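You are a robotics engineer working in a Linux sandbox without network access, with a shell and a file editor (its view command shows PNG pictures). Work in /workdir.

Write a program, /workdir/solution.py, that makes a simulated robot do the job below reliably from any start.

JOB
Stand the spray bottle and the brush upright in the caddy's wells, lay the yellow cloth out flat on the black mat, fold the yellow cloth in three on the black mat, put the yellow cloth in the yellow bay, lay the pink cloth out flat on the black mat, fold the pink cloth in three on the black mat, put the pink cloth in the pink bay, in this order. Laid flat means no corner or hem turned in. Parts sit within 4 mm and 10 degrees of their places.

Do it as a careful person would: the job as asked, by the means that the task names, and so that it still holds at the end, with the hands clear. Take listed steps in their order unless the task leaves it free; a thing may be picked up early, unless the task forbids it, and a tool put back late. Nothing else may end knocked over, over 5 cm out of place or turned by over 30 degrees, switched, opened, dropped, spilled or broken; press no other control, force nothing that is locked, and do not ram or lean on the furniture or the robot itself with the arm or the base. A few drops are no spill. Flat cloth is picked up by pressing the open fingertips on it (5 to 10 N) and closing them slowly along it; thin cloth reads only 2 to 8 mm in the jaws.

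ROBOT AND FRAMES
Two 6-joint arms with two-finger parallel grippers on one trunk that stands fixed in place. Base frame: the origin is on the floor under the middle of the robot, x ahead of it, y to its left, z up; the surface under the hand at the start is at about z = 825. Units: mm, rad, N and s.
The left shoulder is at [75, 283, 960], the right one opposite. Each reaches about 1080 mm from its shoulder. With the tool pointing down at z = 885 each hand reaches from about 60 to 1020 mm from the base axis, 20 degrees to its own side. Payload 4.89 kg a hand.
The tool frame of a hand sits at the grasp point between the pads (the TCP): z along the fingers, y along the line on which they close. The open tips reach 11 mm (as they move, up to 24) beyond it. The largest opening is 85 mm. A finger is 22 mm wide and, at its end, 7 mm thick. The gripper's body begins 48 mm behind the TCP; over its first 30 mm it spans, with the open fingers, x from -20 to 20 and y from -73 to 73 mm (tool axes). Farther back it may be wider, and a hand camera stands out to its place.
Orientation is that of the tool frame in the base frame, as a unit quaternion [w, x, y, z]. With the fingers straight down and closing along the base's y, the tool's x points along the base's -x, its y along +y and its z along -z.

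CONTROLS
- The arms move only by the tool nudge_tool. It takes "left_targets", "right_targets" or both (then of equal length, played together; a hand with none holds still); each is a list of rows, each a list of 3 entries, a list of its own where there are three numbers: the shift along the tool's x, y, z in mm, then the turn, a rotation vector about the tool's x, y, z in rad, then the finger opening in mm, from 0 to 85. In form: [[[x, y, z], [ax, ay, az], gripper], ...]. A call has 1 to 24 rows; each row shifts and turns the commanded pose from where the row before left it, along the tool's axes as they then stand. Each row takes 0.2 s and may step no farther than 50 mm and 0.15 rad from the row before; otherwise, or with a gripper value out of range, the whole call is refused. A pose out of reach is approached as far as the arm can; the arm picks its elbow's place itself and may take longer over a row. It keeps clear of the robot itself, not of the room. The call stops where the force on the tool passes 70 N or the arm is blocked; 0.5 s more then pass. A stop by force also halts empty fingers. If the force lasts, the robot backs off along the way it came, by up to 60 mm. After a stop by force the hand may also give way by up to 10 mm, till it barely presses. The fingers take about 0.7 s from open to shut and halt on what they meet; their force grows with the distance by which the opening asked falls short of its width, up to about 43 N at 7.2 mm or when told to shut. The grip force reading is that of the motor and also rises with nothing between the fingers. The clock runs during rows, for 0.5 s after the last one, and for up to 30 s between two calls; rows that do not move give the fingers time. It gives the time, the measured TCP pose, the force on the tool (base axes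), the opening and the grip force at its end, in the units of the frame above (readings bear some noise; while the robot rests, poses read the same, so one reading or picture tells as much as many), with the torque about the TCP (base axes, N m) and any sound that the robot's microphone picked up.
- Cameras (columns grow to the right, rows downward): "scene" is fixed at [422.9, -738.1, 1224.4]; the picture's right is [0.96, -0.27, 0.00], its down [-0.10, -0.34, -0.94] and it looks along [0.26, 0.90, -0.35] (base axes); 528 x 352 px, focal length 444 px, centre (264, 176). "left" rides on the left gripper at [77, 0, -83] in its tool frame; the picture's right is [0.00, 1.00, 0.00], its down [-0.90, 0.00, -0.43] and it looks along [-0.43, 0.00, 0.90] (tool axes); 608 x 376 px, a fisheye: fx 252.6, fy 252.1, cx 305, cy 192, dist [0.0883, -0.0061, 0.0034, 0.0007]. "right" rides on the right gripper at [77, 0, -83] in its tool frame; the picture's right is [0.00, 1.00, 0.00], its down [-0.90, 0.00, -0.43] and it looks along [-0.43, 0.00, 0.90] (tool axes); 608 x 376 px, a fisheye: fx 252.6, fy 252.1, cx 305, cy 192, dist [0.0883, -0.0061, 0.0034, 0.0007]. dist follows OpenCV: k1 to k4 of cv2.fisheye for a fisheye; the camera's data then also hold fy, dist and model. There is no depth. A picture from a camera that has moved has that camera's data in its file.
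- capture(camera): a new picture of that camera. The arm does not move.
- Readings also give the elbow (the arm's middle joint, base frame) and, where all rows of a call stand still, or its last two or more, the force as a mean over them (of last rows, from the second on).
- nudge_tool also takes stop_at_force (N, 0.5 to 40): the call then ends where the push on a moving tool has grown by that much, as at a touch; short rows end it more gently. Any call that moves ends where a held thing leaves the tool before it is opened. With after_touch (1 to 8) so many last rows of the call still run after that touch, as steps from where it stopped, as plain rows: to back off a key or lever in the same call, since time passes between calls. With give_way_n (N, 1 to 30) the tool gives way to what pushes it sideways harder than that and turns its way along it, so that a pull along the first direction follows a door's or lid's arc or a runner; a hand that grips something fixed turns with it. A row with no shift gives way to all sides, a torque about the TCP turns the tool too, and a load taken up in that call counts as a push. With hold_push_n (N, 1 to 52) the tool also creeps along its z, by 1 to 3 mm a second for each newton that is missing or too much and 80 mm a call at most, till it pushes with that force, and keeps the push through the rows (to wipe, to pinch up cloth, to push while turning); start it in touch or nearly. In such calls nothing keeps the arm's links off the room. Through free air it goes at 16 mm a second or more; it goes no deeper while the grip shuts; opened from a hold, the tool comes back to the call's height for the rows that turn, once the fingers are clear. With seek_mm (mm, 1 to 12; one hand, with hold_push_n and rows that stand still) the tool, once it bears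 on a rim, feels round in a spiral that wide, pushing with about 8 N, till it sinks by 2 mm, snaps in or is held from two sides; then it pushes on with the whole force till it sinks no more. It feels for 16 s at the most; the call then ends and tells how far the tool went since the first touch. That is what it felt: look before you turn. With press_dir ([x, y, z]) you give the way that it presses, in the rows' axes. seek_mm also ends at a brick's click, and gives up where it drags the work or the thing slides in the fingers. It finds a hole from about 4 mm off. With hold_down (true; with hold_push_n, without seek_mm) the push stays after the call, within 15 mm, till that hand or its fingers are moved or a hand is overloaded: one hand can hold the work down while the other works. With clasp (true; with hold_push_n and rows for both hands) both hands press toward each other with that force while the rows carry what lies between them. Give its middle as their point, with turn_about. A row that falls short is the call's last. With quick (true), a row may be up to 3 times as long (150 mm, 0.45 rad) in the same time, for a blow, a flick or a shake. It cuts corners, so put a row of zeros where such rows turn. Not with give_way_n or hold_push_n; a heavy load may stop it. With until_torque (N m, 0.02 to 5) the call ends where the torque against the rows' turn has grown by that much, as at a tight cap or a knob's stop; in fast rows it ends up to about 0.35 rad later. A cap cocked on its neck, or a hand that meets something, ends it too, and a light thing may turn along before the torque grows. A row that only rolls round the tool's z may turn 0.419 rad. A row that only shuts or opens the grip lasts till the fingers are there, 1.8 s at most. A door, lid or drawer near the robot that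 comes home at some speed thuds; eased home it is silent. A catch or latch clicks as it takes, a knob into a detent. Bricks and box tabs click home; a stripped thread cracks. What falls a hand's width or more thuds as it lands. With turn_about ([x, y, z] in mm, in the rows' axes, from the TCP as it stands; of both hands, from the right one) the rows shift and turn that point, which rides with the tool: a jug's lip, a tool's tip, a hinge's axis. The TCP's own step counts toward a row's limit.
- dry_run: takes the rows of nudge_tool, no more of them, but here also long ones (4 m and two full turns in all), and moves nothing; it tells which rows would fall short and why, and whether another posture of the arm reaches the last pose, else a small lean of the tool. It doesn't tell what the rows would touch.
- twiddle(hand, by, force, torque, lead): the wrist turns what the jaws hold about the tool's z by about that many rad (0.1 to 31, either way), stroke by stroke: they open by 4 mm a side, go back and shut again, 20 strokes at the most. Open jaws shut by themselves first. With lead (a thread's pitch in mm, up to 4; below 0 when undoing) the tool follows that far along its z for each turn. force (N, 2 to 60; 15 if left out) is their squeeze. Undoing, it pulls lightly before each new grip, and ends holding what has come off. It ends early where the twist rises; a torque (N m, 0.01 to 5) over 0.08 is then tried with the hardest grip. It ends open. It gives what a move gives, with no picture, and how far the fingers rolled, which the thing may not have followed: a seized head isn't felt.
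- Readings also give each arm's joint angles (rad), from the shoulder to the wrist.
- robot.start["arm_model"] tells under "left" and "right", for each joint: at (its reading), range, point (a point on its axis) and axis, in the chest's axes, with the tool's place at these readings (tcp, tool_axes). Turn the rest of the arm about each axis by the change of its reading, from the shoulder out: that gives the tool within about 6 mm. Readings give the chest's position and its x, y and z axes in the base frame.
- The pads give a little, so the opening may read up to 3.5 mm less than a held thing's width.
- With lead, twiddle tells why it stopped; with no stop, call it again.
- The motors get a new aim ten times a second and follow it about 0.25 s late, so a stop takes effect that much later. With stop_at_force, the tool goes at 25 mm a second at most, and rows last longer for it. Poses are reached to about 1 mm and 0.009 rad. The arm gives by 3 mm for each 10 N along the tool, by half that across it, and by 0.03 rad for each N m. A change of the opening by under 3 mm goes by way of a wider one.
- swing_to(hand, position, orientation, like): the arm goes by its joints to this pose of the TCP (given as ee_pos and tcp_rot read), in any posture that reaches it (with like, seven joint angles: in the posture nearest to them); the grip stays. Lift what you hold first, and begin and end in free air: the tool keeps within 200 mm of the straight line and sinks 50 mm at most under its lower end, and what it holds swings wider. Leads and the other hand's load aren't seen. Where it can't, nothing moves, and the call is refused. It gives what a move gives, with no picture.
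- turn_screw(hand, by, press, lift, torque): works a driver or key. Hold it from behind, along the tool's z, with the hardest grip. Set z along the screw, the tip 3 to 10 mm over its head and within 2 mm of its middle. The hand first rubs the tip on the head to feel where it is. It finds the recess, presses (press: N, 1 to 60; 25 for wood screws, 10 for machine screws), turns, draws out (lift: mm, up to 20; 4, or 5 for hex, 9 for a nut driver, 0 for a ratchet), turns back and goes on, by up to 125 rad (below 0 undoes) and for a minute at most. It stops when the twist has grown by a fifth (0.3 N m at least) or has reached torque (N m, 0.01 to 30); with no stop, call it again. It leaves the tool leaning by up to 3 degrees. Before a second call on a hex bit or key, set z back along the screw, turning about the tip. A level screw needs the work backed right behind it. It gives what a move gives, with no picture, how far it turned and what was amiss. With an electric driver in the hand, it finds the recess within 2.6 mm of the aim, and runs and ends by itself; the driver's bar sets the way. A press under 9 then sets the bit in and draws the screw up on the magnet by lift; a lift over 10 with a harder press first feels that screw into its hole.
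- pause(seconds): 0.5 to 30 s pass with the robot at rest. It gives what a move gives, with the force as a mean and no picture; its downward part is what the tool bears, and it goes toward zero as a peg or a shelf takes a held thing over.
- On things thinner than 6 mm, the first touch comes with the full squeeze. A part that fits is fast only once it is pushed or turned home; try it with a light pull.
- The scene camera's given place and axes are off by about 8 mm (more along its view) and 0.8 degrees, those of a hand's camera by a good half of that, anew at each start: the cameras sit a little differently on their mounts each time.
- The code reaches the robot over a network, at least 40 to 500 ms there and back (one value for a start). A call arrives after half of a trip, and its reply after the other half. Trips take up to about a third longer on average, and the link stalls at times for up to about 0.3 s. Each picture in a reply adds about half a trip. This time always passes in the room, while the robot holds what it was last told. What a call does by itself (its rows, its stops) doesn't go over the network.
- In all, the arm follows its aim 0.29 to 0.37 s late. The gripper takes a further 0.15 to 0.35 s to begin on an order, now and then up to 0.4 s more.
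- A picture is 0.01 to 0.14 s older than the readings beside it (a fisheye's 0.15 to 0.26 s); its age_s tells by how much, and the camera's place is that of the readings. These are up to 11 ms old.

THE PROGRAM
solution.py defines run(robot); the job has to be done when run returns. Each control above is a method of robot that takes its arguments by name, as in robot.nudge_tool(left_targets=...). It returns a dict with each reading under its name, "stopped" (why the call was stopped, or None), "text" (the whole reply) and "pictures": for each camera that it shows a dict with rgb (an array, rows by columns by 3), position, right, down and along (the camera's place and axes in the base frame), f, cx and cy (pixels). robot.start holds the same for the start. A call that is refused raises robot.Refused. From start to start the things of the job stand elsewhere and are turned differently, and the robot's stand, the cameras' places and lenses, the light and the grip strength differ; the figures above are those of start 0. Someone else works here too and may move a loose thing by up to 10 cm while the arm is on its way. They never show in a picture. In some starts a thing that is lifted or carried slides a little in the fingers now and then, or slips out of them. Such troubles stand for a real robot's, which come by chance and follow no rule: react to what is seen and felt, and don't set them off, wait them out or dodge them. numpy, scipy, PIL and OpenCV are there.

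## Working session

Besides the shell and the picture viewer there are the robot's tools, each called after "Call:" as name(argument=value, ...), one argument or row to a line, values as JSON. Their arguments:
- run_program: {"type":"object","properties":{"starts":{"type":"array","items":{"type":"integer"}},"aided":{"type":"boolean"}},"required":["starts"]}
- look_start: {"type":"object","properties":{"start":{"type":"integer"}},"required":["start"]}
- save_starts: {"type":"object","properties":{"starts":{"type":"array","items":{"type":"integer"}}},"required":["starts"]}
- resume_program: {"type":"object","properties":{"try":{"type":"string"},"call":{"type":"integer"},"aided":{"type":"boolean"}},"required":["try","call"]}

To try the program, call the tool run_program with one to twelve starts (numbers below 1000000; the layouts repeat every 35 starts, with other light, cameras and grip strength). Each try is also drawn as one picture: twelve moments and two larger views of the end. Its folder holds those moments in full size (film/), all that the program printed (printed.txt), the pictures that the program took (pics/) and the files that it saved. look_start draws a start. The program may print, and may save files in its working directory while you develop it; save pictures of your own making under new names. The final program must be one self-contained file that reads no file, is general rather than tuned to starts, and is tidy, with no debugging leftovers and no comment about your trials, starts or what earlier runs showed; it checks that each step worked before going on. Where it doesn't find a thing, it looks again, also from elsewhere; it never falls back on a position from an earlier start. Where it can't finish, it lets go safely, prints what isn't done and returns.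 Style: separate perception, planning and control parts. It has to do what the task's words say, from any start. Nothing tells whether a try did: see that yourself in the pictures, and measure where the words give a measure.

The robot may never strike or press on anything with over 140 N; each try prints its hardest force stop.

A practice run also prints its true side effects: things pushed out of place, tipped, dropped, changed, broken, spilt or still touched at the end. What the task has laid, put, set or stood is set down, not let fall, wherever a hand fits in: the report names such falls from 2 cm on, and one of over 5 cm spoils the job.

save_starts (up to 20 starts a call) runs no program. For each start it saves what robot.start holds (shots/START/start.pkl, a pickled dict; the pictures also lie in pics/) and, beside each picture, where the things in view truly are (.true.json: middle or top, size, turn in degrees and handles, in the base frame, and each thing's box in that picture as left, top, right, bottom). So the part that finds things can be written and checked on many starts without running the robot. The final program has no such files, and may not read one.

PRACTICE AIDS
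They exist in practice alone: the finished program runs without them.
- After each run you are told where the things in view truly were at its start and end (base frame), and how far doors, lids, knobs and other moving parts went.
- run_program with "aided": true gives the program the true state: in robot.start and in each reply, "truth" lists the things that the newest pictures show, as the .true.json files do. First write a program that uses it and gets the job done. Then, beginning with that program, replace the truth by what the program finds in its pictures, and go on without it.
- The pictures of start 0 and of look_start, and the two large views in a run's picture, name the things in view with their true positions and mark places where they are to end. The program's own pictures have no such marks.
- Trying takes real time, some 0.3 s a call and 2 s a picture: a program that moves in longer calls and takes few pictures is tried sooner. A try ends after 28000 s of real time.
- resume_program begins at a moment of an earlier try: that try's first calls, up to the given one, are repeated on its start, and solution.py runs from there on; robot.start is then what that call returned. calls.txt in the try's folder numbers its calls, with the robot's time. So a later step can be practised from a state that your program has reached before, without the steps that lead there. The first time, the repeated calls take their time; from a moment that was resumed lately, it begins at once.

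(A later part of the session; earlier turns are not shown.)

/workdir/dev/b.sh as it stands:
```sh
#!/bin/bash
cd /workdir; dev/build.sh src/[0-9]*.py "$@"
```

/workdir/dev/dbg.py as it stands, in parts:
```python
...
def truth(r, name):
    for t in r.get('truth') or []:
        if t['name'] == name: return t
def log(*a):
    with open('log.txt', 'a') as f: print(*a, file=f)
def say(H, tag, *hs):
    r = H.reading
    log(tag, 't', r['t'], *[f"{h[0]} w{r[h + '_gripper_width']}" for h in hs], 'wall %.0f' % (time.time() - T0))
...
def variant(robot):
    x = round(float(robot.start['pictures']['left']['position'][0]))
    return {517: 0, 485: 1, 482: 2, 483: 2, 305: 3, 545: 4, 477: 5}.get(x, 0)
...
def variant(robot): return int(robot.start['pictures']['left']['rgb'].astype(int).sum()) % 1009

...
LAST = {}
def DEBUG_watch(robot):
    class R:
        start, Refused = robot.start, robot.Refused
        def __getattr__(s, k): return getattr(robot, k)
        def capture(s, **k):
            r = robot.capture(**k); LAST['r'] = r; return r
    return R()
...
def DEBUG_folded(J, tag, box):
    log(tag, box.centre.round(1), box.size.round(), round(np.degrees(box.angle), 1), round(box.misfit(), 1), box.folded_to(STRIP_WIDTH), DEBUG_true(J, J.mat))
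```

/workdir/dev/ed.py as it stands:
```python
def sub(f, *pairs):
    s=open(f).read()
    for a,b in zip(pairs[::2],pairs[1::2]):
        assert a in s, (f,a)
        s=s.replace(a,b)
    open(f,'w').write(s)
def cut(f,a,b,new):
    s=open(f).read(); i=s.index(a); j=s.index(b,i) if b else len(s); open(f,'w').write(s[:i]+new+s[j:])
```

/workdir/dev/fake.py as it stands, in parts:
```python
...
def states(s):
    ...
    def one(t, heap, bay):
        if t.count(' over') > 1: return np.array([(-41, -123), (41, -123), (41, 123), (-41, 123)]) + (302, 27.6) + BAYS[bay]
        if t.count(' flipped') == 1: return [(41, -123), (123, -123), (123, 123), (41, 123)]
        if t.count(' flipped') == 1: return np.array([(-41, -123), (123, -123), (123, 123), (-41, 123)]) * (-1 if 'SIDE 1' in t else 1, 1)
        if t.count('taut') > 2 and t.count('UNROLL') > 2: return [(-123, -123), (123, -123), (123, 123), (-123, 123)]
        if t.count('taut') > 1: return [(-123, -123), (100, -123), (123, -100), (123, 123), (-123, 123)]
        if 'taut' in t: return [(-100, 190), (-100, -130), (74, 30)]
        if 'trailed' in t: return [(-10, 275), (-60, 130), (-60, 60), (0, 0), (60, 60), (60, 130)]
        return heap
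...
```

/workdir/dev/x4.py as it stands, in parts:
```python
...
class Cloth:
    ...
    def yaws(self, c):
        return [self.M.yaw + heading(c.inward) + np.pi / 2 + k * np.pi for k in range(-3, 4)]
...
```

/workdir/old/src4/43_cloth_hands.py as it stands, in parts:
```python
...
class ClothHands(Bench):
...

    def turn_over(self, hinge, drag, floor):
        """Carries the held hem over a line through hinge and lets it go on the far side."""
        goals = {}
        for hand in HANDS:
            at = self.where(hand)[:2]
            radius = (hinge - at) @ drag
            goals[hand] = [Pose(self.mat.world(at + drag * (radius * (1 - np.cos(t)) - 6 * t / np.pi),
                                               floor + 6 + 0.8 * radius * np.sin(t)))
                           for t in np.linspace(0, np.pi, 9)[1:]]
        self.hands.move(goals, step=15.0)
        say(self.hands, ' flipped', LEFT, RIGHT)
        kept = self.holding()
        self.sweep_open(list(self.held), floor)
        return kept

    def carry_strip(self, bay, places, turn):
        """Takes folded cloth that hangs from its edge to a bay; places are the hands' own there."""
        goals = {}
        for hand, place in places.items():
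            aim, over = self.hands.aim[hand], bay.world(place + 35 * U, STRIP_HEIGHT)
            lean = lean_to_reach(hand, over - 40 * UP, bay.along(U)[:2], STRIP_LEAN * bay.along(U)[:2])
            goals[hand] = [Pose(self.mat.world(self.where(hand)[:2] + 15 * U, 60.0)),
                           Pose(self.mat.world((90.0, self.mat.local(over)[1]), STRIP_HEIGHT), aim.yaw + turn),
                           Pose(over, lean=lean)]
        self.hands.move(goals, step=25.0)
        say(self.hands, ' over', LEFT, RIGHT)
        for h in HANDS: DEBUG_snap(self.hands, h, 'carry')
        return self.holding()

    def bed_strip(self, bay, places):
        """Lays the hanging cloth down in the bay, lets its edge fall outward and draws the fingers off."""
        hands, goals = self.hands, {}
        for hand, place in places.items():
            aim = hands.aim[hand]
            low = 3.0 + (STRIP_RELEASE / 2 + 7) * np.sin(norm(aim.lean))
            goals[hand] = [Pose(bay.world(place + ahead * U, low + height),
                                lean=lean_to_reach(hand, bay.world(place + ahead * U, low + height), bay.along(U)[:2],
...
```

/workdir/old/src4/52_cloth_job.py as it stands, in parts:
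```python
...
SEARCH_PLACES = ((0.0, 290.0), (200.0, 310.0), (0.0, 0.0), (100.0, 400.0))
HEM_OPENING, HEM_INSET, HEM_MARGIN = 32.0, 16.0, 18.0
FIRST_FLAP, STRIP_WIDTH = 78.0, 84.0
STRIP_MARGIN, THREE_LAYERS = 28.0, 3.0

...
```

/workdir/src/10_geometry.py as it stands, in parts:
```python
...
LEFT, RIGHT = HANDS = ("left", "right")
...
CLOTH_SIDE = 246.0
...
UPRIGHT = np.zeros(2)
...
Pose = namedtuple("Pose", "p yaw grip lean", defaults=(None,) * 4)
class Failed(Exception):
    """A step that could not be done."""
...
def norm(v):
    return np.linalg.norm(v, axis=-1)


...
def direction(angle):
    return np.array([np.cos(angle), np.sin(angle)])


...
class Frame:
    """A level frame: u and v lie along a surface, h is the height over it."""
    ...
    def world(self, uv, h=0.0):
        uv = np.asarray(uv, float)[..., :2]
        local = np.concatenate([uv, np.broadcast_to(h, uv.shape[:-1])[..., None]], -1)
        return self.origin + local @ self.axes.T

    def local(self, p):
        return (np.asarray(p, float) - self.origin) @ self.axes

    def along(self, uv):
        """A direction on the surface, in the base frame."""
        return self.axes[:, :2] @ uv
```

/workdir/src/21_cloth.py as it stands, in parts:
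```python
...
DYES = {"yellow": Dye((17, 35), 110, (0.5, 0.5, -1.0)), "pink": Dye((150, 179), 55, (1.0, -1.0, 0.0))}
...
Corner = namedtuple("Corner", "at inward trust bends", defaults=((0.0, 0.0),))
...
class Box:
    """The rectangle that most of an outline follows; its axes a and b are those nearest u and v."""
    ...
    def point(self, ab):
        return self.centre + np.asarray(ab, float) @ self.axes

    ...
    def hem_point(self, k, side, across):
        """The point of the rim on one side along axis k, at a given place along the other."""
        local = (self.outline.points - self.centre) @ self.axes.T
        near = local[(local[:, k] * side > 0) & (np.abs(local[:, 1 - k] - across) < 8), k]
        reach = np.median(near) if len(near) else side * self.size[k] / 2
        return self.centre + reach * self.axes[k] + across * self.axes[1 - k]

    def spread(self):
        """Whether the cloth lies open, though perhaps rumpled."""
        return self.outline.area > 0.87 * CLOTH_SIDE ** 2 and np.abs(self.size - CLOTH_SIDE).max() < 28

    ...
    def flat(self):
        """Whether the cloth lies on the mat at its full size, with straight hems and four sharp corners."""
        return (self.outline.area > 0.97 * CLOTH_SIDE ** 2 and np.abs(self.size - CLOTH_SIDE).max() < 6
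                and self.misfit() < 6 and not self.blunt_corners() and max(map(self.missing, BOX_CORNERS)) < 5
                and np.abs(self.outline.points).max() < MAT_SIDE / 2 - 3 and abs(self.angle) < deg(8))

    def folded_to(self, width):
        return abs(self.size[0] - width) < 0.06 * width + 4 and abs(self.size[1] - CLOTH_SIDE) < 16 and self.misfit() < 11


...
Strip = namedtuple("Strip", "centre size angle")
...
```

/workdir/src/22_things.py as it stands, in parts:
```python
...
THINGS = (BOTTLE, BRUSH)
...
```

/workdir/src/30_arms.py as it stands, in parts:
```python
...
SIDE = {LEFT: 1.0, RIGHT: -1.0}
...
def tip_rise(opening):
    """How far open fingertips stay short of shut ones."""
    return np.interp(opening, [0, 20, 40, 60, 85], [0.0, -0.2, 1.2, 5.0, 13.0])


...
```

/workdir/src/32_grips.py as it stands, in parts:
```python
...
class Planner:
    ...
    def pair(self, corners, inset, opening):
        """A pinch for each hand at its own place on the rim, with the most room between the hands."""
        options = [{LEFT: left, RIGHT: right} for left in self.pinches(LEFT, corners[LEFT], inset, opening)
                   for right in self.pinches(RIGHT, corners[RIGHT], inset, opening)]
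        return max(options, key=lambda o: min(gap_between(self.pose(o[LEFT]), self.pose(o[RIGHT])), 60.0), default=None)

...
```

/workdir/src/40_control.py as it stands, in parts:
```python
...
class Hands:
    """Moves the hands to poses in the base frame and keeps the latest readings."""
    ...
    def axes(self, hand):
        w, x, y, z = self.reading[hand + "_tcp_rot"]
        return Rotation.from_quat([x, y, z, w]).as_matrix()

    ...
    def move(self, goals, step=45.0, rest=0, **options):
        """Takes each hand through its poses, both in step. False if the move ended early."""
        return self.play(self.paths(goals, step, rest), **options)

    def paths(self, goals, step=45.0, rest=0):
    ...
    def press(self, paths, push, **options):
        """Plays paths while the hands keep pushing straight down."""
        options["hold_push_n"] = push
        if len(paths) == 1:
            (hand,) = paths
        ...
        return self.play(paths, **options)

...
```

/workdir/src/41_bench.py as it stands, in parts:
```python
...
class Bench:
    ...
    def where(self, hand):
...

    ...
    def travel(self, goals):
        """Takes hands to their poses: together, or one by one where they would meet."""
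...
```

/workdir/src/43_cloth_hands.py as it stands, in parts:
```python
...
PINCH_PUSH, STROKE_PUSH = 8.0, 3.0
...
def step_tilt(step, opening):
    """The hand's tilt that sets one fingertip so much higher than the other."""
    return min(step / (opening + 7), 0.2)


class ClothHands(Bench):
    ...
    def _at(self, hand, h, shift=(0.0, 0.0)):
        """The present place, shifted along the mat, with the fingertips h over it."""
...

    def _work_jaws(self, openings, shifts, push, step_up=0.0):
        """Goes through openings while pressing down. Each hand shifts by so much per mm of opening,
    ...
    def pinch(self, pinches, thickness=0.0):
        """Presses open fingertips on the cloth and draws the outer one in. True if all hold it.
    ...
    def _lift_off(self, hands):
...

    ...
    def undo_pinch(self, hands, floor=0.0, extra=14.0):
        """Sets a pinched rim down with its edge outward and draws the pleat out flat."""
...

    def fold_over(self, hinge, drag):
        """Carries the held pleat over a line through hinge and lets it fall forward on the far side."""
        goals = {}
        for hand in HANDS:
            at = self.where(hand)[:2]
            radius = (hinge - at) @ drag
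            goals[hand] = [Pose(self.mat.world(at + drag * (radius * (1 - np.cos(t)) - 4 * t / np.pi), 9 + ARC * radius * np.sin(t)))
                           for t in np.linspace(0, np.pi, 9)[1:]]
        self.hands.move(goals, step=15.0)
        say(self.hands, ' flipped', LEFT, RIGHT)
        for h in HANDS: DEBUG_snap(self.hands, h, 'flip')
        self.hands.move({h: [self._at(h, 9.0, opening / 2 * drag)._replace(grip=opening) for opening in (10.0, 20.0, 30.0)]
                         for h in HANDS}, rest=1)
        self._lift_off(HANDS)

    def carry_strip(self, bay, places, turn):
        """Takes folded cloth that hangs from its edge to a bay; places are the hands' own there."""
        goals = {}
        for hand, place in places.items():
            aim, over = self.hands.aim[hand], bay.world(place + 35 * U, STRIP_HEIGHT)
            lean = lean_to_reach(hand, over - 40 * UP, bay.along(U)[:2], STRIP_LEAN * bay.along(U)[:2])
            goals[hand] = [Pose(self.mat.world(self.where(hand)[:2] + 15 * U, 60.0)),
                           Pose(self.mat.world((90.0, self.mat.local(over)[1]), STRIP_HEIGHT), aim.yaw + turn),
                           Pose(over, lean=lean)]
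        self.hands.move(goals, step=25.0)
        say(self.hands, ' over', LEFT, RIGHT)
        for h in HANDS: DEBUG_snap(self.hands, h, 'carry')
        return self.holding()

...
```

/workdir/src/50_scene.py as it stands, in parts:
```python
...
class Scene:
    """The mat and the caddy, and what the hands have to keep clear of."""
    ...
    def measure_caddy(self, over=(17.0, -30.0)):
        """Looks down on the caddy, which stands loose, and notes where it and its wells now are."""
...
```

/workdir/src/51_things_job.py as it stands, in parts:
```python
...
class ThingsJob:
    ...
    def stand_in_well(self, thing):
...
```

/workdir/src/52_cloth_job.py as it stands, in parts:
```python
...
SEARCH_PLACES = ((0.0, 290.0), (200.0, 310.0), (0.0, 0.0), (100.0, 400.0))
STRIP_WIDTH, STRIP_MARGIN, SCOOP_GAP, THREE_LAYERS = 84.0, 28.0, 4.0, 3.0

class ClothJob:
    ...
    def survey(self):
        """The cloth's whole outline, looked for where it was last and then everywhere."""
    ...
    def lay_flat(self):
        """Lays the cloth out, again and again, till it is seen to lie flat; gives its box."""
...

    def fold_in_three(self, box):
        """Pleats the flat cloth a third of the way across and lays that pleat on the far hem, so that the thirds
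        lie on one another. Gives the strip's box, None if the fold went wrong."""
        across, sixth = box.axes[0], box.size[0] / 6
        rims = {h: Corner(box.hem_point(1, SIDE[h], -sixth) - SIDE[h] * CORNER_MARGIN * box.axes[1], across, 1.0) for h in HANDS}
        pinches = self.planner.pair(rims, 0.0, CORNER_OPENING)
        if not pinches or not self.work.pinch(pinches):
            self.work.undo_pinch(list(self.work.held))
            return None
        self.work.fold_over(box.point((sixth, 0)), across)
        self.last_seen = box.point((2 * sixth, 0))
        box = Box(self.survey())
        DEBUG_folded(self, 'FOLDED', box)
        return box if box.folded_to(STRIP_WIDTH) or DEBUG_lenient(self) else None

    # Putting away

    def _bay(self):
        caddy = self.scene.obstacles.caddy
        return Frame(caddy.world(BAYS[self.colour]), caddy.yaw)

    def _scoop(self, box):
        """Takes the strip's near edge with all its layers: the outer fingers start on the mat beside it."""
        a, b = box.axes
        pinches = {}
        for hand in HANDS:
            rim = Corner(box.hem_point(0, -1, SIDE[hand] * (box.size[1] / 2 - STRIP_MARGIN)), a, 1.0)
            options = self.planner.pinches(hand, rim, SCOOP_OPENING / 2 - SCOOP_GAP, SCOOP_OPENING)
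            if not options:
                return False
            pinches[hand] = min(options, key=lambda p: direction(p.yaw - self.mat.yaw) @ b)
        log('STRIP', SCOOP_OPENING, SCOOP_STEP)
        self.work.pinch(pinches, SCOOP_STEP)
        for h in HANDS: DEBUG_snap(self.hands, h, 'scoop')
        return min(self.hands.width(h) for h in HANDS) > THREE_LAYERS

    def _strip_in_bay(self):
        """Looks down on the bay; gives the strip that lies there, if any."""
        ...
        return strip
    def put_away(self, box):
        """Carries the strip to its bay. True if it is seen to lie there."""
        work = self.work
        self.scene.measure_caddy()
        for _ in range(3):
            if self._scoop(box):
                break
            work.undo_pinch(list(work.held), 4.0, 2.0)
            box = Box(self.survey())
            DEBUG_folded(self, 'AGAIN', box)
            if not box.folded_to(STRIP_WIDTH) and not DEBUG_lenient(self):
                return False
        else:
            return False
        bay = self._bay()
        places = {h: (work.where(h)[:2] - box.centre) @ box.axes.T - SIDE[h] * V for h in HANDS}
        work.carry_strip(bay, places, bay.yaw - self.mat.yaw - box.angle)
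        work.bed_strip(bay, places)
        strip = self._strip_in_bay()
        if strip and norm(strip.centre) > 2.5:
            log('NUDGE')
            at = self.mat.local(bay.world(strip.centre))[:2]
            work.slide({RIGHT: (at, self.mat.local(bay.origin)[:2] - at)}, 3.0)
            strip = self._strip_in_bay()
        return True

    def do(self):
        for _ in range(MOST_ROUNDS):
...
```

```bash
cd /workdir && cp -r src old/src5 && cat dev/ed.py && python3 - <<'E'
exec(open('dev/ed.py').read())
f='src/43_cloth_hands.py'
sub(f,"    return min(step / (opening + 7), 0.2)","    return np.clip(step / (opening + 7), -0.2, 0.2)")
cut(f,"    def fold_over(","    def carry_strip(",'''    def turn_over(self, hinge, drag, floor):
        """Carries the held hem over a line through hinge and lets it go on the far side; gives where, by hand."""
        goals = {}
        for hand in HANDS:
            at = self.where(hand)[:2]
            radius = (hinge - at) @ drag
            goals[hand] = [Pose(self.mat.world(at + drag * (radius * (1 - np.cos(t)) - 6 * t / np.pi),
                                               floor + 7 + 0.8 * radius * np.sin(t)))
                           for t in np.linspace(0, np.pi, 9)[1:]]
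        self.hands.move(goals, step=15.0)
        say(self.hands, ' flipped', LEFT, RIGHT)
        places = {h: self.where(h)[:2] for h in HANDS}
        self.hands.move({h: [self._at(h, floor + 7, 0.75 * opening * drag)._replace(grip=opening) for opening in (8.0, 16.0, 24.0)]
                         for h in HANDS}, rest=2)
        self._lift_off(HANDS)
        return places

    def comb(self, places, drag, yaws, floor):
        """Pins the cloth with one fingertip of each hand while the other one strokes its hem out."""
        lean = -step_tilt(-COMB_STEP, 0.0) * self.mat.along(drag)[:2]
        self.travel({h: Pose(self.mat.world(at, 40.0), yaws[h], 0.0, lean) for h, at in places.items()})
        self.hands.move({h: self._at(h, floor + 2.0) for h in places}, step=20.0)
        self._work_jaws(np.r_[np.linspace(0, 50, 9)[1:], 50, 50], {h: drag / 2 for h in places}, STROKE_PUSH, -COMB_STEP)
        self._lift_off(list(places))

    def shift_strip(self, start, end):
        """Presses the right hand's open fingertips on a strip and slides it from one frame to another."""
        low = 6.0 - tip_rise(70.0)
        self.travel({RIGHT: Pose(start.world((0, 0), 50.0), start.yaw, 70.0, UPRIGHT)})
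        self.hands.move({RIGHT: Pose(start.world((0, 0), low))}, step=20.0)
        hands = self.hands
        path = hands.paths({RIGHT: Pose(end.world((0, 0), low), end.yaw)}, step=3.0)[RIGHT]
        hands.press({RIGHT: [hands.aim[RIGHT]] * 7 + path}, STROKE_PUSH)
        self._lift_off([RIGHT])

''')
f='src/52_cloth_job.py'
sub(f,"STRIP_WIDTH, STRIP_MARGIN, SCOOP_GAP, THREE_LAYERS = 84.0, 28.0, 4.0, 3.0","""HEM_OPENING, HEM_INSET, HEM_MARGIN = 32.0, 16.0, 18.0
FIRST_FLAP, STRIP_WIDTH = 78.0, 84.0
SCOOP_OPENING, SCOOP_GAP, SCOOP_MARGIN, SCOOP_PUSH, STRIP_THICKNESS, THREE_LAYERS = 39.0, 4.0, 28.0, 7.0, 3.2, 2.3""")
cut(f,"    def fold_in_three(","    # Putting away",'''    def fold_in_three(self, box):
        """Folds both sides of the flat cloth over its middle; gives the strip's box, None if a fold went wrong."""
        work = self.work
        for side, floor, width in ((-1, 2.0, CLOTH_SIDE - FIRST_FLAP), (1, 4.0, STRIP_WIDTH)):
            across = -side * box.axes[0]
            rims = {h: Corner(box.hem_point(0, side, SIDE[h] * (box.size[1] / 2 - HEM_MARGIN)), across, 1.0) for h in HANDS}
            pinches = self.planner.pair(rims, HEM_INSET, HEM_OPENING)
            if pinches and not work.pinch(pinches):
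                work.pinch({h: p._replace(at=p.at + 6 * across) for h, p in pinches.items() if h not in work.held})
            if len(work.held) < 2:
                work.undo_pinch(list(work.held))
                return None
            places = work.turn_over(box.point((side * (width - box.size[0] / 2), 0)), across, floor)
            self.last_seen = box.point((-side * (box.size[0] - width) / 2, 0))
            if PEEK: DEBUG_folded(self, 'PLAIN', Box(self.survey()))
            work.comb({h: at - 16 * across for h, at in places.items()}, across, {h: p.yaw for h, p in pinches.items()}, floor)
            box = Box(self.survey())
            DEBUG_folded(self, 'FOLDED', box)
            if not box.folded_to(width) and not DEBUG_lenient(self):
                return None
        return box

''')
sub(f,"box.size[1] / 2 - STRIP_MARGIN","box.size[1] / 2 - SCOOP_MARGIN",
"key=lambda p: direction(p.yaw - self.mat.yaw) @ b)","key=lambda p: SIDE[hand] * direction(p.yaw - self.mat.yaw) @ b)",
"log('STRIP', SCOOP_OPENING, SCOOP_STEP)","log('STRIP')","self.work.pinch(pinches, SCOOP_STEP)","self.work.pinch(pinches, STRIP_THICKNESS)",
"""        self.scene.measure_caddy()
        for _ in range(3):""","""        self._strip_in_bay()
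        for _ in range(3):""",
"@ box.axes.T - SIDE[h] * V for h in HANDS}","@ box.axes.T - SIDE[h] * V - SCOOP_PUSH * U for h in HANDS}")
cut(f,"        if strip and norm(strip.centre) > 2.5:","        return True\n\n    def do",'''        strip = DEBUG_true_strip(self, strip)
        if strip and norm(strip.centre) > 2.5:
            log('NUDGE', strip)
            bay = self._bay()
            work.shift_strip(Frame(bay.world(strip.centre), bay.yaw + strip.angle), bay)
            strip = self._strip_in_bay()
''')
E
cat >> dev/dbg.py <<'E'
def DEBUG_true_strip(J, strip):
    t = truth(LAST.get('r', {}), J.colour + ' cloth')
    if not t: return strip
    c = J._bay().local(t['centre'])[:2]
    return Strip(c, None, strip.angle if strip else 0.0) if norm(c) < 25 else None
E
cat > dev/e14.py <<'E'
def DEBUG_enough(J, box):
    t = J.hands.reading['t'] - J.t0
    if t > 330 and not box.spread(): raise Failed('time')
    return t > 230 and box.spread()
def DEBUG_lenient(J): return True
def run(robot):
    global VAR, PEEK, COMB_STEP
    robot = DEBUG_watch(robot); VAR = variant(robot)
    H = Hands(robot)
    try:
        S = Scene(H); J = ThingsJob(S)
        for thing in THINGS:
            J.stand_in_well(thing); say(H, 'DONE ' + thing.name)
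        for k, colour in enumerate(DYES):
            if H.reading['t'] > 520: break
            PEEK = True; COMB_STEP = (2.0, 0.7)[(VAR + k) % 2]
            log('CLOTH', colour, COMB_STEP); J = ClothJob(S, colour); J.t0 = H.reading['t']
            for _ in range(2):
                box = J.lay_flat(); say(H, 'FLAT %s' % box.flat())
                box = J.fold_in_three(box)
                if box: break
            else: raise Failed('fold')
            J.put_away(box); say(H, 'DONE ' + colour)
    except Failed as e: log('FAILED', e)
    say(H, 'end')
E
python3 - <<'E'
exec(open('/workdir/dev/ed.py').read())
f='/workdir/dev/fake.py'
sub(f,"if t.count(' over') > 1:","if t.count(' over') > 0:","        if t.count(' flipped') == 1: return [(41, -123), (123, -123), (123, 123), (41, 123)]\n","        if t.count(' flipped') == 2: return [(-42, -123), (42, -123), (42, 123), (-42, 123)]\n")
E
dev/b.sh dev/{dbg,e14}.py; (python3 dev/fake.py 0 0 & python3 dev/fake.py 12 1; wait); tail -30 /tmp/f0/log.txt | cut -c1-150
```

```text
def sub(f, *pairs):
    s=open(f).read()
    for a,b in zip(pairs[::2],pairs[1::2]):
        assert a in s, (f,a)
        s=s.replace(a,b)
    open(f,'w').write(s)
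def cut(f,a,b,new):
    s=open(f).read(); i=s.index(a); j=s.index(b,i) if b else len(s); open(f,'w').write(s[:i]+new+s[j:])
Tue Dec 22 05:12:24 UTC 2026
['0', '0'] calls 230 t 497 [array([ -59.4, -143.9,    0. ]), array([  59.9, -143.6,    0. ])] []
['12', '1'] calls 231 t 499 [array([ -59.3, -143.9,    0. ]), array([  60. , -143.8,    0. ])] []
FLAT True t 418.2999999999996 wall 87
 shut t 425.9999999999996 l w2.5 r w2.5 wall 87
 pinched t 426.8999999999996 l w2.5 r w2.5 wall 87
 flipped t 429.79999999999956 l w2.5 r w2.5 wall 87
view 26 area 40196 hid 0 [(-39, 122, 90), (-39, -121, 93), (121, -122, 94), (121, 122, 96)]
PLAIN [41.3  0.4] [164. 246.] -0.0 0.9 False 
view 27 area 40215 hid 0 [(-39, 122, 94), (-39, -121, 92), (122, -121, 92), (122, 122, 94)]
FOLDED [41.4  0.6] [164. 246.] -0.0 0.7 False 
 shut t 451.89999999999947 l w2.5 r w2.5 wall 93
 pinched t 452.59999999999945 l w2.5 r w2.5 wall 93
 flipped t 455.89999999999947 l w2.5 r w2.5 wall 93
view 28 area 20454 hid 0 [(-40, 121, 97), (-40, -122, 98), (41, -121, 98), (40, 121, 94)]
PLAIN [ 0.3 -0.2] [ 84. 244.] -0.1 1.3 True 
view 29 area 20551 hid 0 [(-40, 122, 93), (-40, -122, 96), (41, -122, 96), (41, 122, 93)]
FOLDED [ 0.3 -0.1] [ 84. 246.] 0.0 1.0 True 
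   caddyfit grow -0.04 {'p-10': (-0.0, 53), 'p0-1': (0.1, 20), 'p01': (-0.0, 20), 'p10': (-0.1, 53), 'y0-1': (-0.1, 3), 'y01': (0.1, 3), 'y10': (0.0, 
CADDY [ 774.1 -152.1  829. ] -44.97
   stripfit None 0.0 False
INBAY None 
STRIP
 shut t 481.8999999999994 l w5.0 r w5.0 wall 100
 pinched t 482.7999999999994 l w5.0 r w5.0 wall 100
 over t 487.0999999999994 l w5.0 r w5.0 wall 101
 bedded t 490.3999999999994 l w5.0 r w5.0 wall 102
   caddyfit grow -0.04 {'p-10': (-0.0, 53), 'p0-1': (0.1, 20), 'p01': (-0.0, 20), 'p10': (-0.0, 53), 'y0-1': (-0.1, 3), 'y01': (0.0, 3), 'y10': (-0.0,
CADDY [ 774.2 -152.1  829. ] -44.98
   stripfit [  0.05  -0.07  81.08 242.21   0.02] 1.0 1.0
INBAY (array([ 0. , -0.1]), array([ 81., 242.]), np.float64(0.0)) 
DONE pink t 496.7999999999994 wall 104
end t 496.7999999999994 wall 104
```

Call:
run_program(
  starts=[1120,1121,1123,1126,1129,1131,1133,1137,1140,1142,1148,1152],
  aided=true,
)

```text
start 1120: the program ran to its end; ended at 637 s after 301 calls; force stops 0; side effects: none; picture: runs/019_start1120/film.png
truly, at the start (base frame, mm): screen spray bottle middle [613.0, 279.0, 882.0], turned 19.0 degrees; dusting brush middle [748.0, 352.0, 867.0], turned -40.0 degrees; yellow cloth middle [748.0, 250.0, 841.0]; black mat top [541.0, 42.0, 827.0], turned -135.0 degrees; yellow bay top [749.0, -92.0, 829.0], turned -45.0 degrees; pink cloth middle [945.0, 143.0, 843.0]; pink bay top [834.0, -177.0, 829.0], turned -45.0 degrees; cleaning caddy middle [774.0, -152.0, 841.0], turned -45.0 degrees; folded blue t-shirt middle [572.0, 528.0, 771.0], turned -44.0 degrees; folded blue t-shirt middle [567.0, 528.0, 750.0], turned -46.0 degrees
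truly, at the end (base frame, mm): screen spray bottle middle [629.0, -211.0, 886.0], turned 19.0 degrees; dusting brush middle [714.0, -296.0, 871.0], turned -41.0 degrees; yellow cloth middle [751.0, -96.0, 835.0]; black mat top [541.0, 42.0, 827.0], turned -135.0 degrees; yellow bay top [749.0, -92.0, 829.0], turned -45.0 degrees; pink cloth middle [834.0, -187.0, 836.0]; pink bay top [834.0, -177.0, 829.0], turned -45.0 degrees; cleaning caddy middle [774.0, -152.0, 841.0], turned -45.0 degrees; folded blue t-shirt middle [572.0, 528.0, 771.0], turned -44.0 degrees; mains cord plug middle [1122.0, -290.0, 832.0], turned -135.0 degrees; folded blue t-shirt middle [567.0, 528.0, 750.0], turned -46.0 degrees; screw box lid middle [926.0, -579.0, 855.0], turned to 125.6 degrees (shut 0.0, open 185.0)
truly, parts that move: screw box lid turns from 0 (shut) to 185 (open) degrees: 125.6 at the start, 125.6 to 125.6 on the way, 125.6 at the end

start 1121: the program ran to its end; ended at 540 s after 235 calls; force stops 0; side effects: none; picture: runs/019_start1121/film.png
truly, at the start (base frame, mm): screen spray bottle middle [706.0, 159.0, 882.0], turned 34.0 degrees; dusting brush middle [610.0, 263.0, 867.0], turned -74.0 degrees; yellow cloth middle [748.0, 250.0, 841.0]; black mat top [541.0, 42.0, 827.0], turned -135.0 degrees; yellow bay top [749.0, -92.0, 829.0], turned -45.0 degrees; pink cloth middle [935.0, 130.0, 841.0]; pink bay top [834.0, -177.0, 829.0], turned -45.0 degrees; cleaning caddy middle [774.0, -152.0, 841.0], turned -45.0 degrees; folded blue t-shirt middle [572.0, 528.0, 771.0], turned -44.0 degrees; folded blue t-shirt middle [567.0, 528.0, 750.0], turned -46.0 degrees
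truly, at the end (base frame, mm): screen spray bottle middle [630.0, -214.0, 886.0], turned 43.0 degrees; dusting brush middle [715.0, -298.0, 871.0], turned -73.0 degrees; yellow cloth middle [747.0, -92.0, 833.0]; black mat top [541.0, 42.0, 827.0], turned -135.0 degrees; yellow bay top [749.0, -93.0, 829.0], turned -45.0 degrees; pink cloth middle [935.0, 130.0, 841.0]; pink bay top [834.0, -178.0, 829.0], turned -45.0 degrees; cleaning caddy middle [775.0, -152.0, 841.0], turned -45.0 degrees; mains cord plug middle [1122.0, -290.0, 832.0], turned -135.0 degrees
truly, parts that move: screw box lid turns from 0 (shut) to 185 (open) degrees: 125.6 at the start, 125.6 to 125.6 on the way, 125.6 at the end

start 1123: the program ran to its end; ended at 851 s after 405 calls; force stops 0; side effects: none; picture: runs/019_start1123/film.png
truly, at the start (base frame, mm): screen spray bottle middle [646.0, 227.0, 882.0], turned 84.0 degrees; dusting brush middle [802.0, 297.0, 867.0], turned -33.0 degrees; yellow cloth middle [748.0, 250.0, 841.0]; black mat top [541.0, 42.0, 827.0], turned -135.0 degrees; yellow bay top [749.0, -92.0, 829.0], turned -45.0 degrees; pink cloth middle [914.0, 121.0, 842.0]; pink bay top [834.0, -177.0, 829.0], turned -45.0 degrees; cleaning caddy middle [774.0, -152.0, 841.0], turned -45.0 degrees
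truly, at the end (base frame, mm): screen spray bottle middle [630.0, -213.0, 886.0], turned 43.0 degrees; dusting brush middle [714.0, -297.0, 871.0], turned 7.0 degrees; yellow cloth middle [747.0, -94.0, 833.0]; black mat top [541.0, 42.0, 827.0], turned -135.0 degrees; yellow bay top [749.0, -92.0, 829.0], turned -45.0 degrees; pink cloth middle [838.0, -180.0, 835.0]; pink bay top [834.0, -177.0, 829.0], turned -45.0 degrees; cleaning caddy middle [774.0, -152.0, 841.0], turned -45.0 degrees; folded blue t-shirt middle [572.0, 528.0, 771.0], turned -44.0 degrees; mains cord plug middle [1122.0, -290.0, 832.0], turned -135.0 degrees; screw box lid middle [926.0, -579.0, 855.0], turned to 125.6 degrees (shut 0.0, open 185.0)
truly, parts that move: screw box lid turns from 0 (shut) to 185 (open) degrees: 125.6 at the start, 125.6 to 125.6 on the way, 125.6 at the end

start 1126: the program ran to its end; ended at 225 s after 80 calls; force stops 0; side effects: none; picture: runs/019_start1126/film.png
truly, at the start (base frame, mm): screen spray bottle middle [649.0, 225.0, 882.0], turned -46.0 degrees; dusting brush middle [602.0, 289.0, 867.0], turned -69.0 degrees; yellow cloth middle [748.0, 250.0, 841.0]; black mat top [541.0, 42.0, 827.0], turned -135.0 degrees; yellow bay top [749.0, -93.0, 829.0], turned -45.0 degrees; pink cloth middle [923.0, 137.0, 842.0]; pink bay top [834.0, -177.0, 829.0], turned -45.0 degrees; folded blue t-shirt middle [572.0, 528.0, 771.0], turned -44.0 degrees; cleaning caddy middle [774.0, -152.0, 841.0], turned -45.0 degrees; folded blue t-shirt middle [567.0, 528.0, 750.0], turned -46.0 degrees
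truly, at the end (base frame, mm): screen spray bottle middle [620.0, 50.0, 889.0], turned -160.0 degrees; dusting brush middle [570.0, 41.0, 870.0], turned 160.0 degrees; yellow cloth middle [748.0, 250.0, 841.0]; black mat top [541.0, 42.0, 827.0], turned -135.0 degrees; yellow bay top [788.0, 26.0, 831.0], turned -98.0 degrees; pink cloth middle [924.0, 137.0, 841.0]; pink bay top [770.0, -93.0, 830.0], turned -98.0 degrees; cleaning caddy middle [755.0, -30.0, 843.0], turned -98.0 degrees
truly, parts that move: screw box lid turns from 0 (shut) to 185 (open) degrees: 125.6 at the start, 125.6 to 125.6 on the way, 125.6 at the end

start 1129: the program ran to its end; ended at 773 s after 352 calls; force stops 0; side effects: none; picture: runs/019_start1129/film.png
truly, at the start (base frame, mm): screen spray bottle middle [709.0, 161.0, 882.0], turned 96.0 degrees; dusting brush middle [638.0, 284.0, 867.0], turned -43.0 degrees; yellow cloth middle [748.0, 250.0, 841.0]; black mat top [541.0, 42.0, 827.0], turned -135.0 degrees; yellow bay top [749.0, -93.0, 829.0], turned -45.0 degrees; pink cloth middle [907.0, 78.0, 843.0]; pink bay top [834.0, -177.0, 829.0], turned -45.0 degrees; cleaning caddy middle [774.0, -152.0, 841.0], turned -45.0 degrees; folded blue t-shirt middle [572.0, 528.0, 771.0], turned -44.0 degrees; folded blue t-shirt middle [567.0, 528.0, 750.0], turned -46.0 degrees
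truly, at the end (base frame, mm): screen spray bottle middle [629.0, -212.0, 886.0], turned 146.0 degrees; dusting brush middle [713.0, -297.0, 871.0], turned 47.0 degrees; yellow cloth middle [750.0, -91.0, 838.0]; black mat top [541.0, 42.0, 827.0], turned -135.0 degrees; yellow bay top [749.0, -93.0, 829.0], turned -45.0 degrees; pink cloth middle [836.0, -182.0, 835.0]; pink bay top [834.0, -178.0, 829.0], turned -45.0 degrees; cleaning caddy middle [774.0, -152.0, 841.0], turned -45.0 degrees; folded blue t-shirt middle [572.0, 528.0, 771.0], turned -44.0 degrees; mains cord plug middle [1122.0, -291.0, 832.0], turned -135.0 degrees; folded blue t-shirt middle [567.0, 528.0, 750.0], turned -46.0 degrees; screw box lid middle [926.0, -580.0, 855.0], turned to 125.6 degrees (shut 0.0, open 185.0)
truly, parts that move: screw box lid turns from 0 (shut) to 185 (open) degrees: 125.6 at the start, 125.6 to 125.6 on the way, 125.6 at the end

start 1131: the program ran to its end; ended at 659 s after 311 calls; force stops 0; side effects: none; picture: runs/019_start1131/film.png
truly, at the start (base frame, mm): screen spray bottle middle [637.0, 266.0, 882.0], turned 76.0 degrees; dusting brush middle [776.0, 317.0, 867.0], turned -39.0 degrees; yellow cloth middle [784.0, 215.0, 841.0]; black mat top [576.0, 6.0, 827.0], turned -135.0 degrees; yellow bay top [784.0, -128.0, 829.0], turned -45.0 degrees; pink cloth middle [978.0, 82.0, 842.0]; pink bay top [869.0, -213.0, 829.0], turned -45.0 degrees; folded blue t-shirt middle [607.0, 492.0, 771.0], turned -44.0 degrees; folded blue t-shirt middle [603.0, 493.0, 750.0], turned -46.0 degrees; cleaning caddy middle [810.0, -187.0, 841.0], turned -45.0 degrees
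truly, at the end (base frame, mm): screen spray bottle middle [665.0, -248.0, 886.0], turned 80.0 degrees; dusting brush middle [750.0, -333.0, 871.0], turned -39.0 degrees; yellow cloth middle [781.0, -130.0, 834.0]; black mat top [576.0, 6.0, 827.0], turned -135.0 degrees; yellow bay top [784.0, -128.0, 829.0], turned -45.0 degrees; pink cloth middle [584.0, 2.0, 833.0]; pink bay top [869.0, -213.0, 829.0], turned -45.0 degrees; folded blue t-shirt middle [607.0, 492.0, 771.0], turned -44.0 degrees; folded blue t-shirt middle [603.0, 493.0, 750.0], turned -46.0 degrees; cleaning caddy middle [810.0, -187.0, 841.0], turned -45.0 degrees
truly, parts that move: screw box lid turns from 0 (shut) to 185 (open) degrees: 125.6 at the start, 125.6 to 125.6 on the way, 125.6 at the end

start 1133: the program ran to its end; ended at 703 s after 314 calls; force stops 0; side effects: none; picture: runs/019_start1133/film.png
truly, at the start (base frame, mm): screen spray bottle middle [625.0, 274.0, 882.0], turned -68.0 degrees; dusting brush middle [849.0, 312.0, 867.0], turned -11.0 degrees; yellow cloth middle [748.0, 250.0, 841.0]; black mat top [541.0, 42.0, 827.0], turned -135.0 degrees; yellow bay top [749.0, -92.0, 829.0], turned -45.0 degrees; pink cloth middle [930.0, 113.0, 843.0]; pink bay top [834.0, -177.0, 829.0], turned -45.0 degrees; cleaning caddy middle [774.0, -152.0, 841.0], turned -45.0 degrees; folded blue t-shirt middle [572.0, 528.0, 771.0], turned -44.0 degrees; folded blue t-shirt middle [567.0, 528.0, 750.0], turned -46.0 degrees
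truly, at the end (base frame, mm): screen spray bottle middle [629.0, -213.0, 886.0], turned -88.0 degrees; dusting brush middle [715.0, -296.0, 871.0], turned -11.0 degrees; yellow cloth middle [751.0, -93.0, 833.0]; black mat top [541.0, 42.0, 827.0], turned -135.0 degrees; yellow bay top [749.0, -93.0, 829.0], turned -45.0 degrees; pink cloth middle [801.0, -158.0, 840.0]; pink bay top [834.0, -177.0, 829.0], turned -45.0 degrees; cleaning caddy middle [774.0, -152.0, 841.0], turned -45.0 degrees; folded blue t-shirt middle [572.0, 528.0, 771.0], turned -44.0 degrees; mains cord plug middle [1122.0, -290.0, 832.0], turned -135.0 degrees; screw box lid middle [926.0, -579.0, 855.0], turned to 125.6 degrees (shut 0.0, open 185.0)
truly, parts that move: screw box lid turns from 0 (shut) to 185 (open) degrees: 125.6 at the start, 125.6 to 125.6 on the way, 125.6 at the end

start 1137: the program ran to its end; ended at 309 s after 150 calls; force stops 0; side effects: sk brush on the floor; picture: runs/019_start1137/film.png
truly, at the start (base frame, mm): screen spray bottle middle [599.0, 263.0, 882.0], turned -172.0 degrees; dusting brush middle [717.0, 351.0, 867.0], turned -45.0 degrees; yellow cloth middle [748.0, 250.0, 841.0]; black mat top [541.0, 42.0, 827.0], turned -135.0 degrees; yellow bay top [749.0, -93.0, 829.0], turned -45.0 degrees; pink cloth middle [961.0, 128.0, 842.0]; pink bay top [834.0, -177.0, 829.0], turned -45.0 degrees; folded blue t-shirt middle [572.0, 528.0, 771.0], turned -44.0 degrees; cleaning caddy middle [774.0, -152.0, 841.0], turned -45.0 degrees; folded blue t-shirt middle [567.0, 528.0, 750.0], turned -46.0 degrees
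truly, at the end (base frame, mm): screen spray bottle middle [630.0, -213.0, 886.0], turned -172.0 degrees; dusting brush middle [577.0, -509.0, 9.0], turned -48.0 degrees; yellow cloth middle [748.0, 250.0, 841.0]; black mat top [541.0, 42.0, 827.0], turned -135.0 degrees; yellow bay top [749.0, -93.0, 829.0], turned -45.0 degrees; pink cloth middle [961.0, 128.0, 842.0]; pink bay top [834.0, -177.0, 829.0], turned -45.0 degrees; cleaning caddy middle [774.0, -152.0, 841.0], turned -45.0 degrees

start 1140: the program ran to its end; ended at 608 s after 297 calls; force stops 0; side effects: none; picture: runs/019_start1140/film.png
truly, at the start (base frame, mm): screen spray bottle middle [643.0, 214.0, 882.0], turned 96.0 degrees; dusting brush middle [715.0, 350.0, 867.0], turned -59.0 degrees; yellow cloth middle [748.0, 250.0, 841.0]; black mat top [541.0, 42.0, 827.0], turned -135.0 degrees; yellow bay top [749.0, -93.0, 829.0], turned -45.0 degrees; pink cloth middle [902.0, 100.0, 843.0]; pink bay top [834.0, -177.0, 829.0], turned -45.0 degrees; cleaning caddy middle [774.0, -152.0, 841.0], turned -45.0 degrees
truly, at the end (base frame, mm): screen spray bottle middle [629.0, -213.0, 886.0], turned 73.0 degrees; dusting brush middle [714.0, -296.0, 871.0], turned -59.0 degrees; yellow cloth middle [749.0, -96.0, 835.0]; black mat top [541.0, 42.0, 827.0], turned -135.0 degrees; yellow bay top [749.0, -92.0, 829.0], turned -45.0 degrees; pink cloth middle [837.0, -179.0, 835.0]; pink bay top [833.0, -177.0, 829.0], turned -45.0 degrees; cleaning caddy middle [774.0, -152.0, 841.0], turned -45.0 degrees; folded blue t-shirt middle [572.0, 528.0, 771.0], turned -44.0 degrees; mains cord plug middle [1122.0, -291.0, 832.0], turned -135.0 degrees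; screw box lid middle [926.0, -580.0, 855.0], turned to 125.6 degrees (shut 0.0, open 185.0)
truly, parts that move: screw box lid turns from 0 (shut) to 185 (open) degrees: 125.6 at the start, 125.6 to 125.6 on the way, 125.6 at the end

start 1142: the program ran to its end; ended at 698 s after 340 calls; force stops 0; side effects: none; picture: runs/019_start1142/film.png
truly, at the start (base frame, mm): screen spray bottle middle [611.0, 269.0, 882.0], turned -62.0 degrees; dusting brush middle [632.0, 208.0, 867.0], turned -41.0 degrees; yellow cloth middle [748.0, 250.0, 841.0]; black mat top [541.0, 42.0, 827.0], turned -135.0 degrees; yellow bay top [749.0, -93.0, 829.0], turned -45.0 degrees; pink cloth middle [924.0, 105.0, 843.0]; pink bay top [834.0, -177.0, 829.0], turned -45.0 degrees; folded blue t-shirt middle [572.0, 528.0, 771.0], turned -44.0 degrees; folded blue t-shirt middle [567.0, 528.0, 750.0], turned -46.0 degrees
truly, at the end (base frame, mm): screen spray bottle middle [630.0, -213.0, 886.0], turned -63.0 degrees; dusting brush middle [715.0, -297.0, 871.0], turned -45.0 degrees; yellow cloth middle [749.0, -91.0, 833.0]; black mat top [541.0, 42.0, 827.0], turned -135.0 degrees; yellow bay top [749.0, -93.0, 829.0], turned -45.0 degrees; pink cloth middle [836.0, -179.0, 834.0]; pink bay top [834.0, -178.0, 829.0], turned -45.0 degrees; cleaning caddy middle [774.0, -152.0, 841.0], turned -45.0 degrees; folded blue t-shirt middle [572.0, 528.0, 771.0], turned -44.0 degrees; mains cord plug middle [1122.0, -291.0, 832.0], turned -135.0 degrees; screw box lid middle [926.0, -580.0, 855.0], turned to 125.6 degrees (shut 0.0, open 185.0)
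truly, parts that move: screw box lid turns from 0 (shut) to 185 (open) degrees: 125.6 at the start, 125.6 to 125.6 on the way, 125.6 at the end

start 1148: the program ran to its end; ended at 552 s after 259 calls; force stops 0; side effects: none; picture: runs/019_start1148/film.png
truly, at the start (base frame, mm): screen spray bottle middle [709.0, 247.0, 882.0], turned -106.0 degrees; dusting brush middle [694.0, 308.0, 867.0], turned -52.0 degrees; yellow cloth middle [819.0, 250.0, 841.0]; black mat top [612.0, 42.0, 827.0], turned -135.0 degrees; yellow bay top [820.0, -92.0, 829.0], turned -45.0 degrees; pink cloth middle [979.0, 136.0, 841.0]; pink bay top [904.0, -177.0, 829.0], turned -45.0 degrees; folded blue t-shirt middle [642.0, 528.0, 771.0], turned -44.0 degrees; folded blue t-shirt middle [638.0, 528.0, 750.0], turned -46.0 degrees; cleaning caddy middle [845.0, -152.0, 841.0], turned -45.0 degrees
truly, at the end (base frame, mm): screen spray bottle middle [701.0, -213.0, 886.0], turned -109.0 degrees; dusting brush middle [785.0, -298.0, 871.0], turned -73.0 degrees; yellow cloth middle [823.0, -96.0, 836.0]; black mat top [612.0, 42.0, 827.0], turned -135.0 degrees; yellow bay top [820.0, -93.0, 829.0], turned -45.0 degrees; pink cloth middle [979.0, 136.0, 841.0]; pink bay top [904.0, -177.0, 829.0], turned -45.0 degrees; cleaning caddy middle [845.0, -152.0, 841.0], turned -45.0 degrees; folded blue t-shirt middle [642.0, 528.0, 771.0], turned -44.0 degrees; mains cord plug middle [1193.0, -290.0, 832.0], turned -135.0 degrees
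truly, parts that move: screw box lid turns from 0 (shut) to 185 (open) degrees: 125.6 at the start, 125.6 to 125.6 on the way, 125.6 at the end

start 1152: the program ran to its end; ended at 788 s after 376 calls; force stops 0; side effects: none; picture: runs/019_start1152/film.png
truly, at the start (base frame, mm): screen spray bottle middle [648.0, 244.0, 882.0], turned -32.0 degrees; dusting brush middle [669.0, 198.0, 867.0], turned -30.0 degrees; yellow cloth middle [748.0, 250.0, 841.0]; black mat top [541.0, 42.0, 827.0], turned -135.0 degrees; yellow bay top [749.0, -93.0, 829.0], turned -45.0 degrees; pink cloth middle [931.0, 114.0, 842.0]; pink bay top [834.0, -177.0, 829.0], turned -45.0 degrees; cleaning caddy middle [774.0, -152.0, 841.0], turned -45.0 degrees; folded blue t-shirt middle [572.0, 528.0, 771.0], turned -44.0 degrees; folded blue t-shirt middle [567.0, 528.0, 750.0], turned -46.0 degrees
truly, at the end (base frame, mm): screen spray bottle middle [629.0, -213.0, 886.0], turned -82.0 degrees; dusting brush middle [715.0, -298.0, 871.0], turned 105.0 degrees; yellow cloth middle [753.0, -98.0, 836.0]; black mat top [541.0, 42.0, 827.0], turned -135.0 degrees; yellow bay top [749.0, -93.0, 829.0], turned -45.0 degrees; pink cloth middle [836.0, -178.0, 835.0]; pink bay top [834.0, -178.0, 829.0], turned -45.0 degrees; cleaning caddy middle [774.0, -152.0, 841.0], turned -45.0 degrees; folded blue t-shirt middle [572.0, 528.0, 771.0], turned -44.0 degrees; mains cord plug middle [1122.0, -291.0, 832.0], turned -135.0 degrees; folded blue t-shirt middle [567.0, 528.0, 750.0], turned -46.0 degrees; screw box lid middle [926.0, -580.0, 855.0], turned to 125.6 degrees (shut 0.0, open 185.0)
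truly, parts that move: screw box lid turns from 0 (shut) to 185 (open) degrees: 125.6 at the start, 125.6 to 125.6 on the way, 125.6 at the end
```

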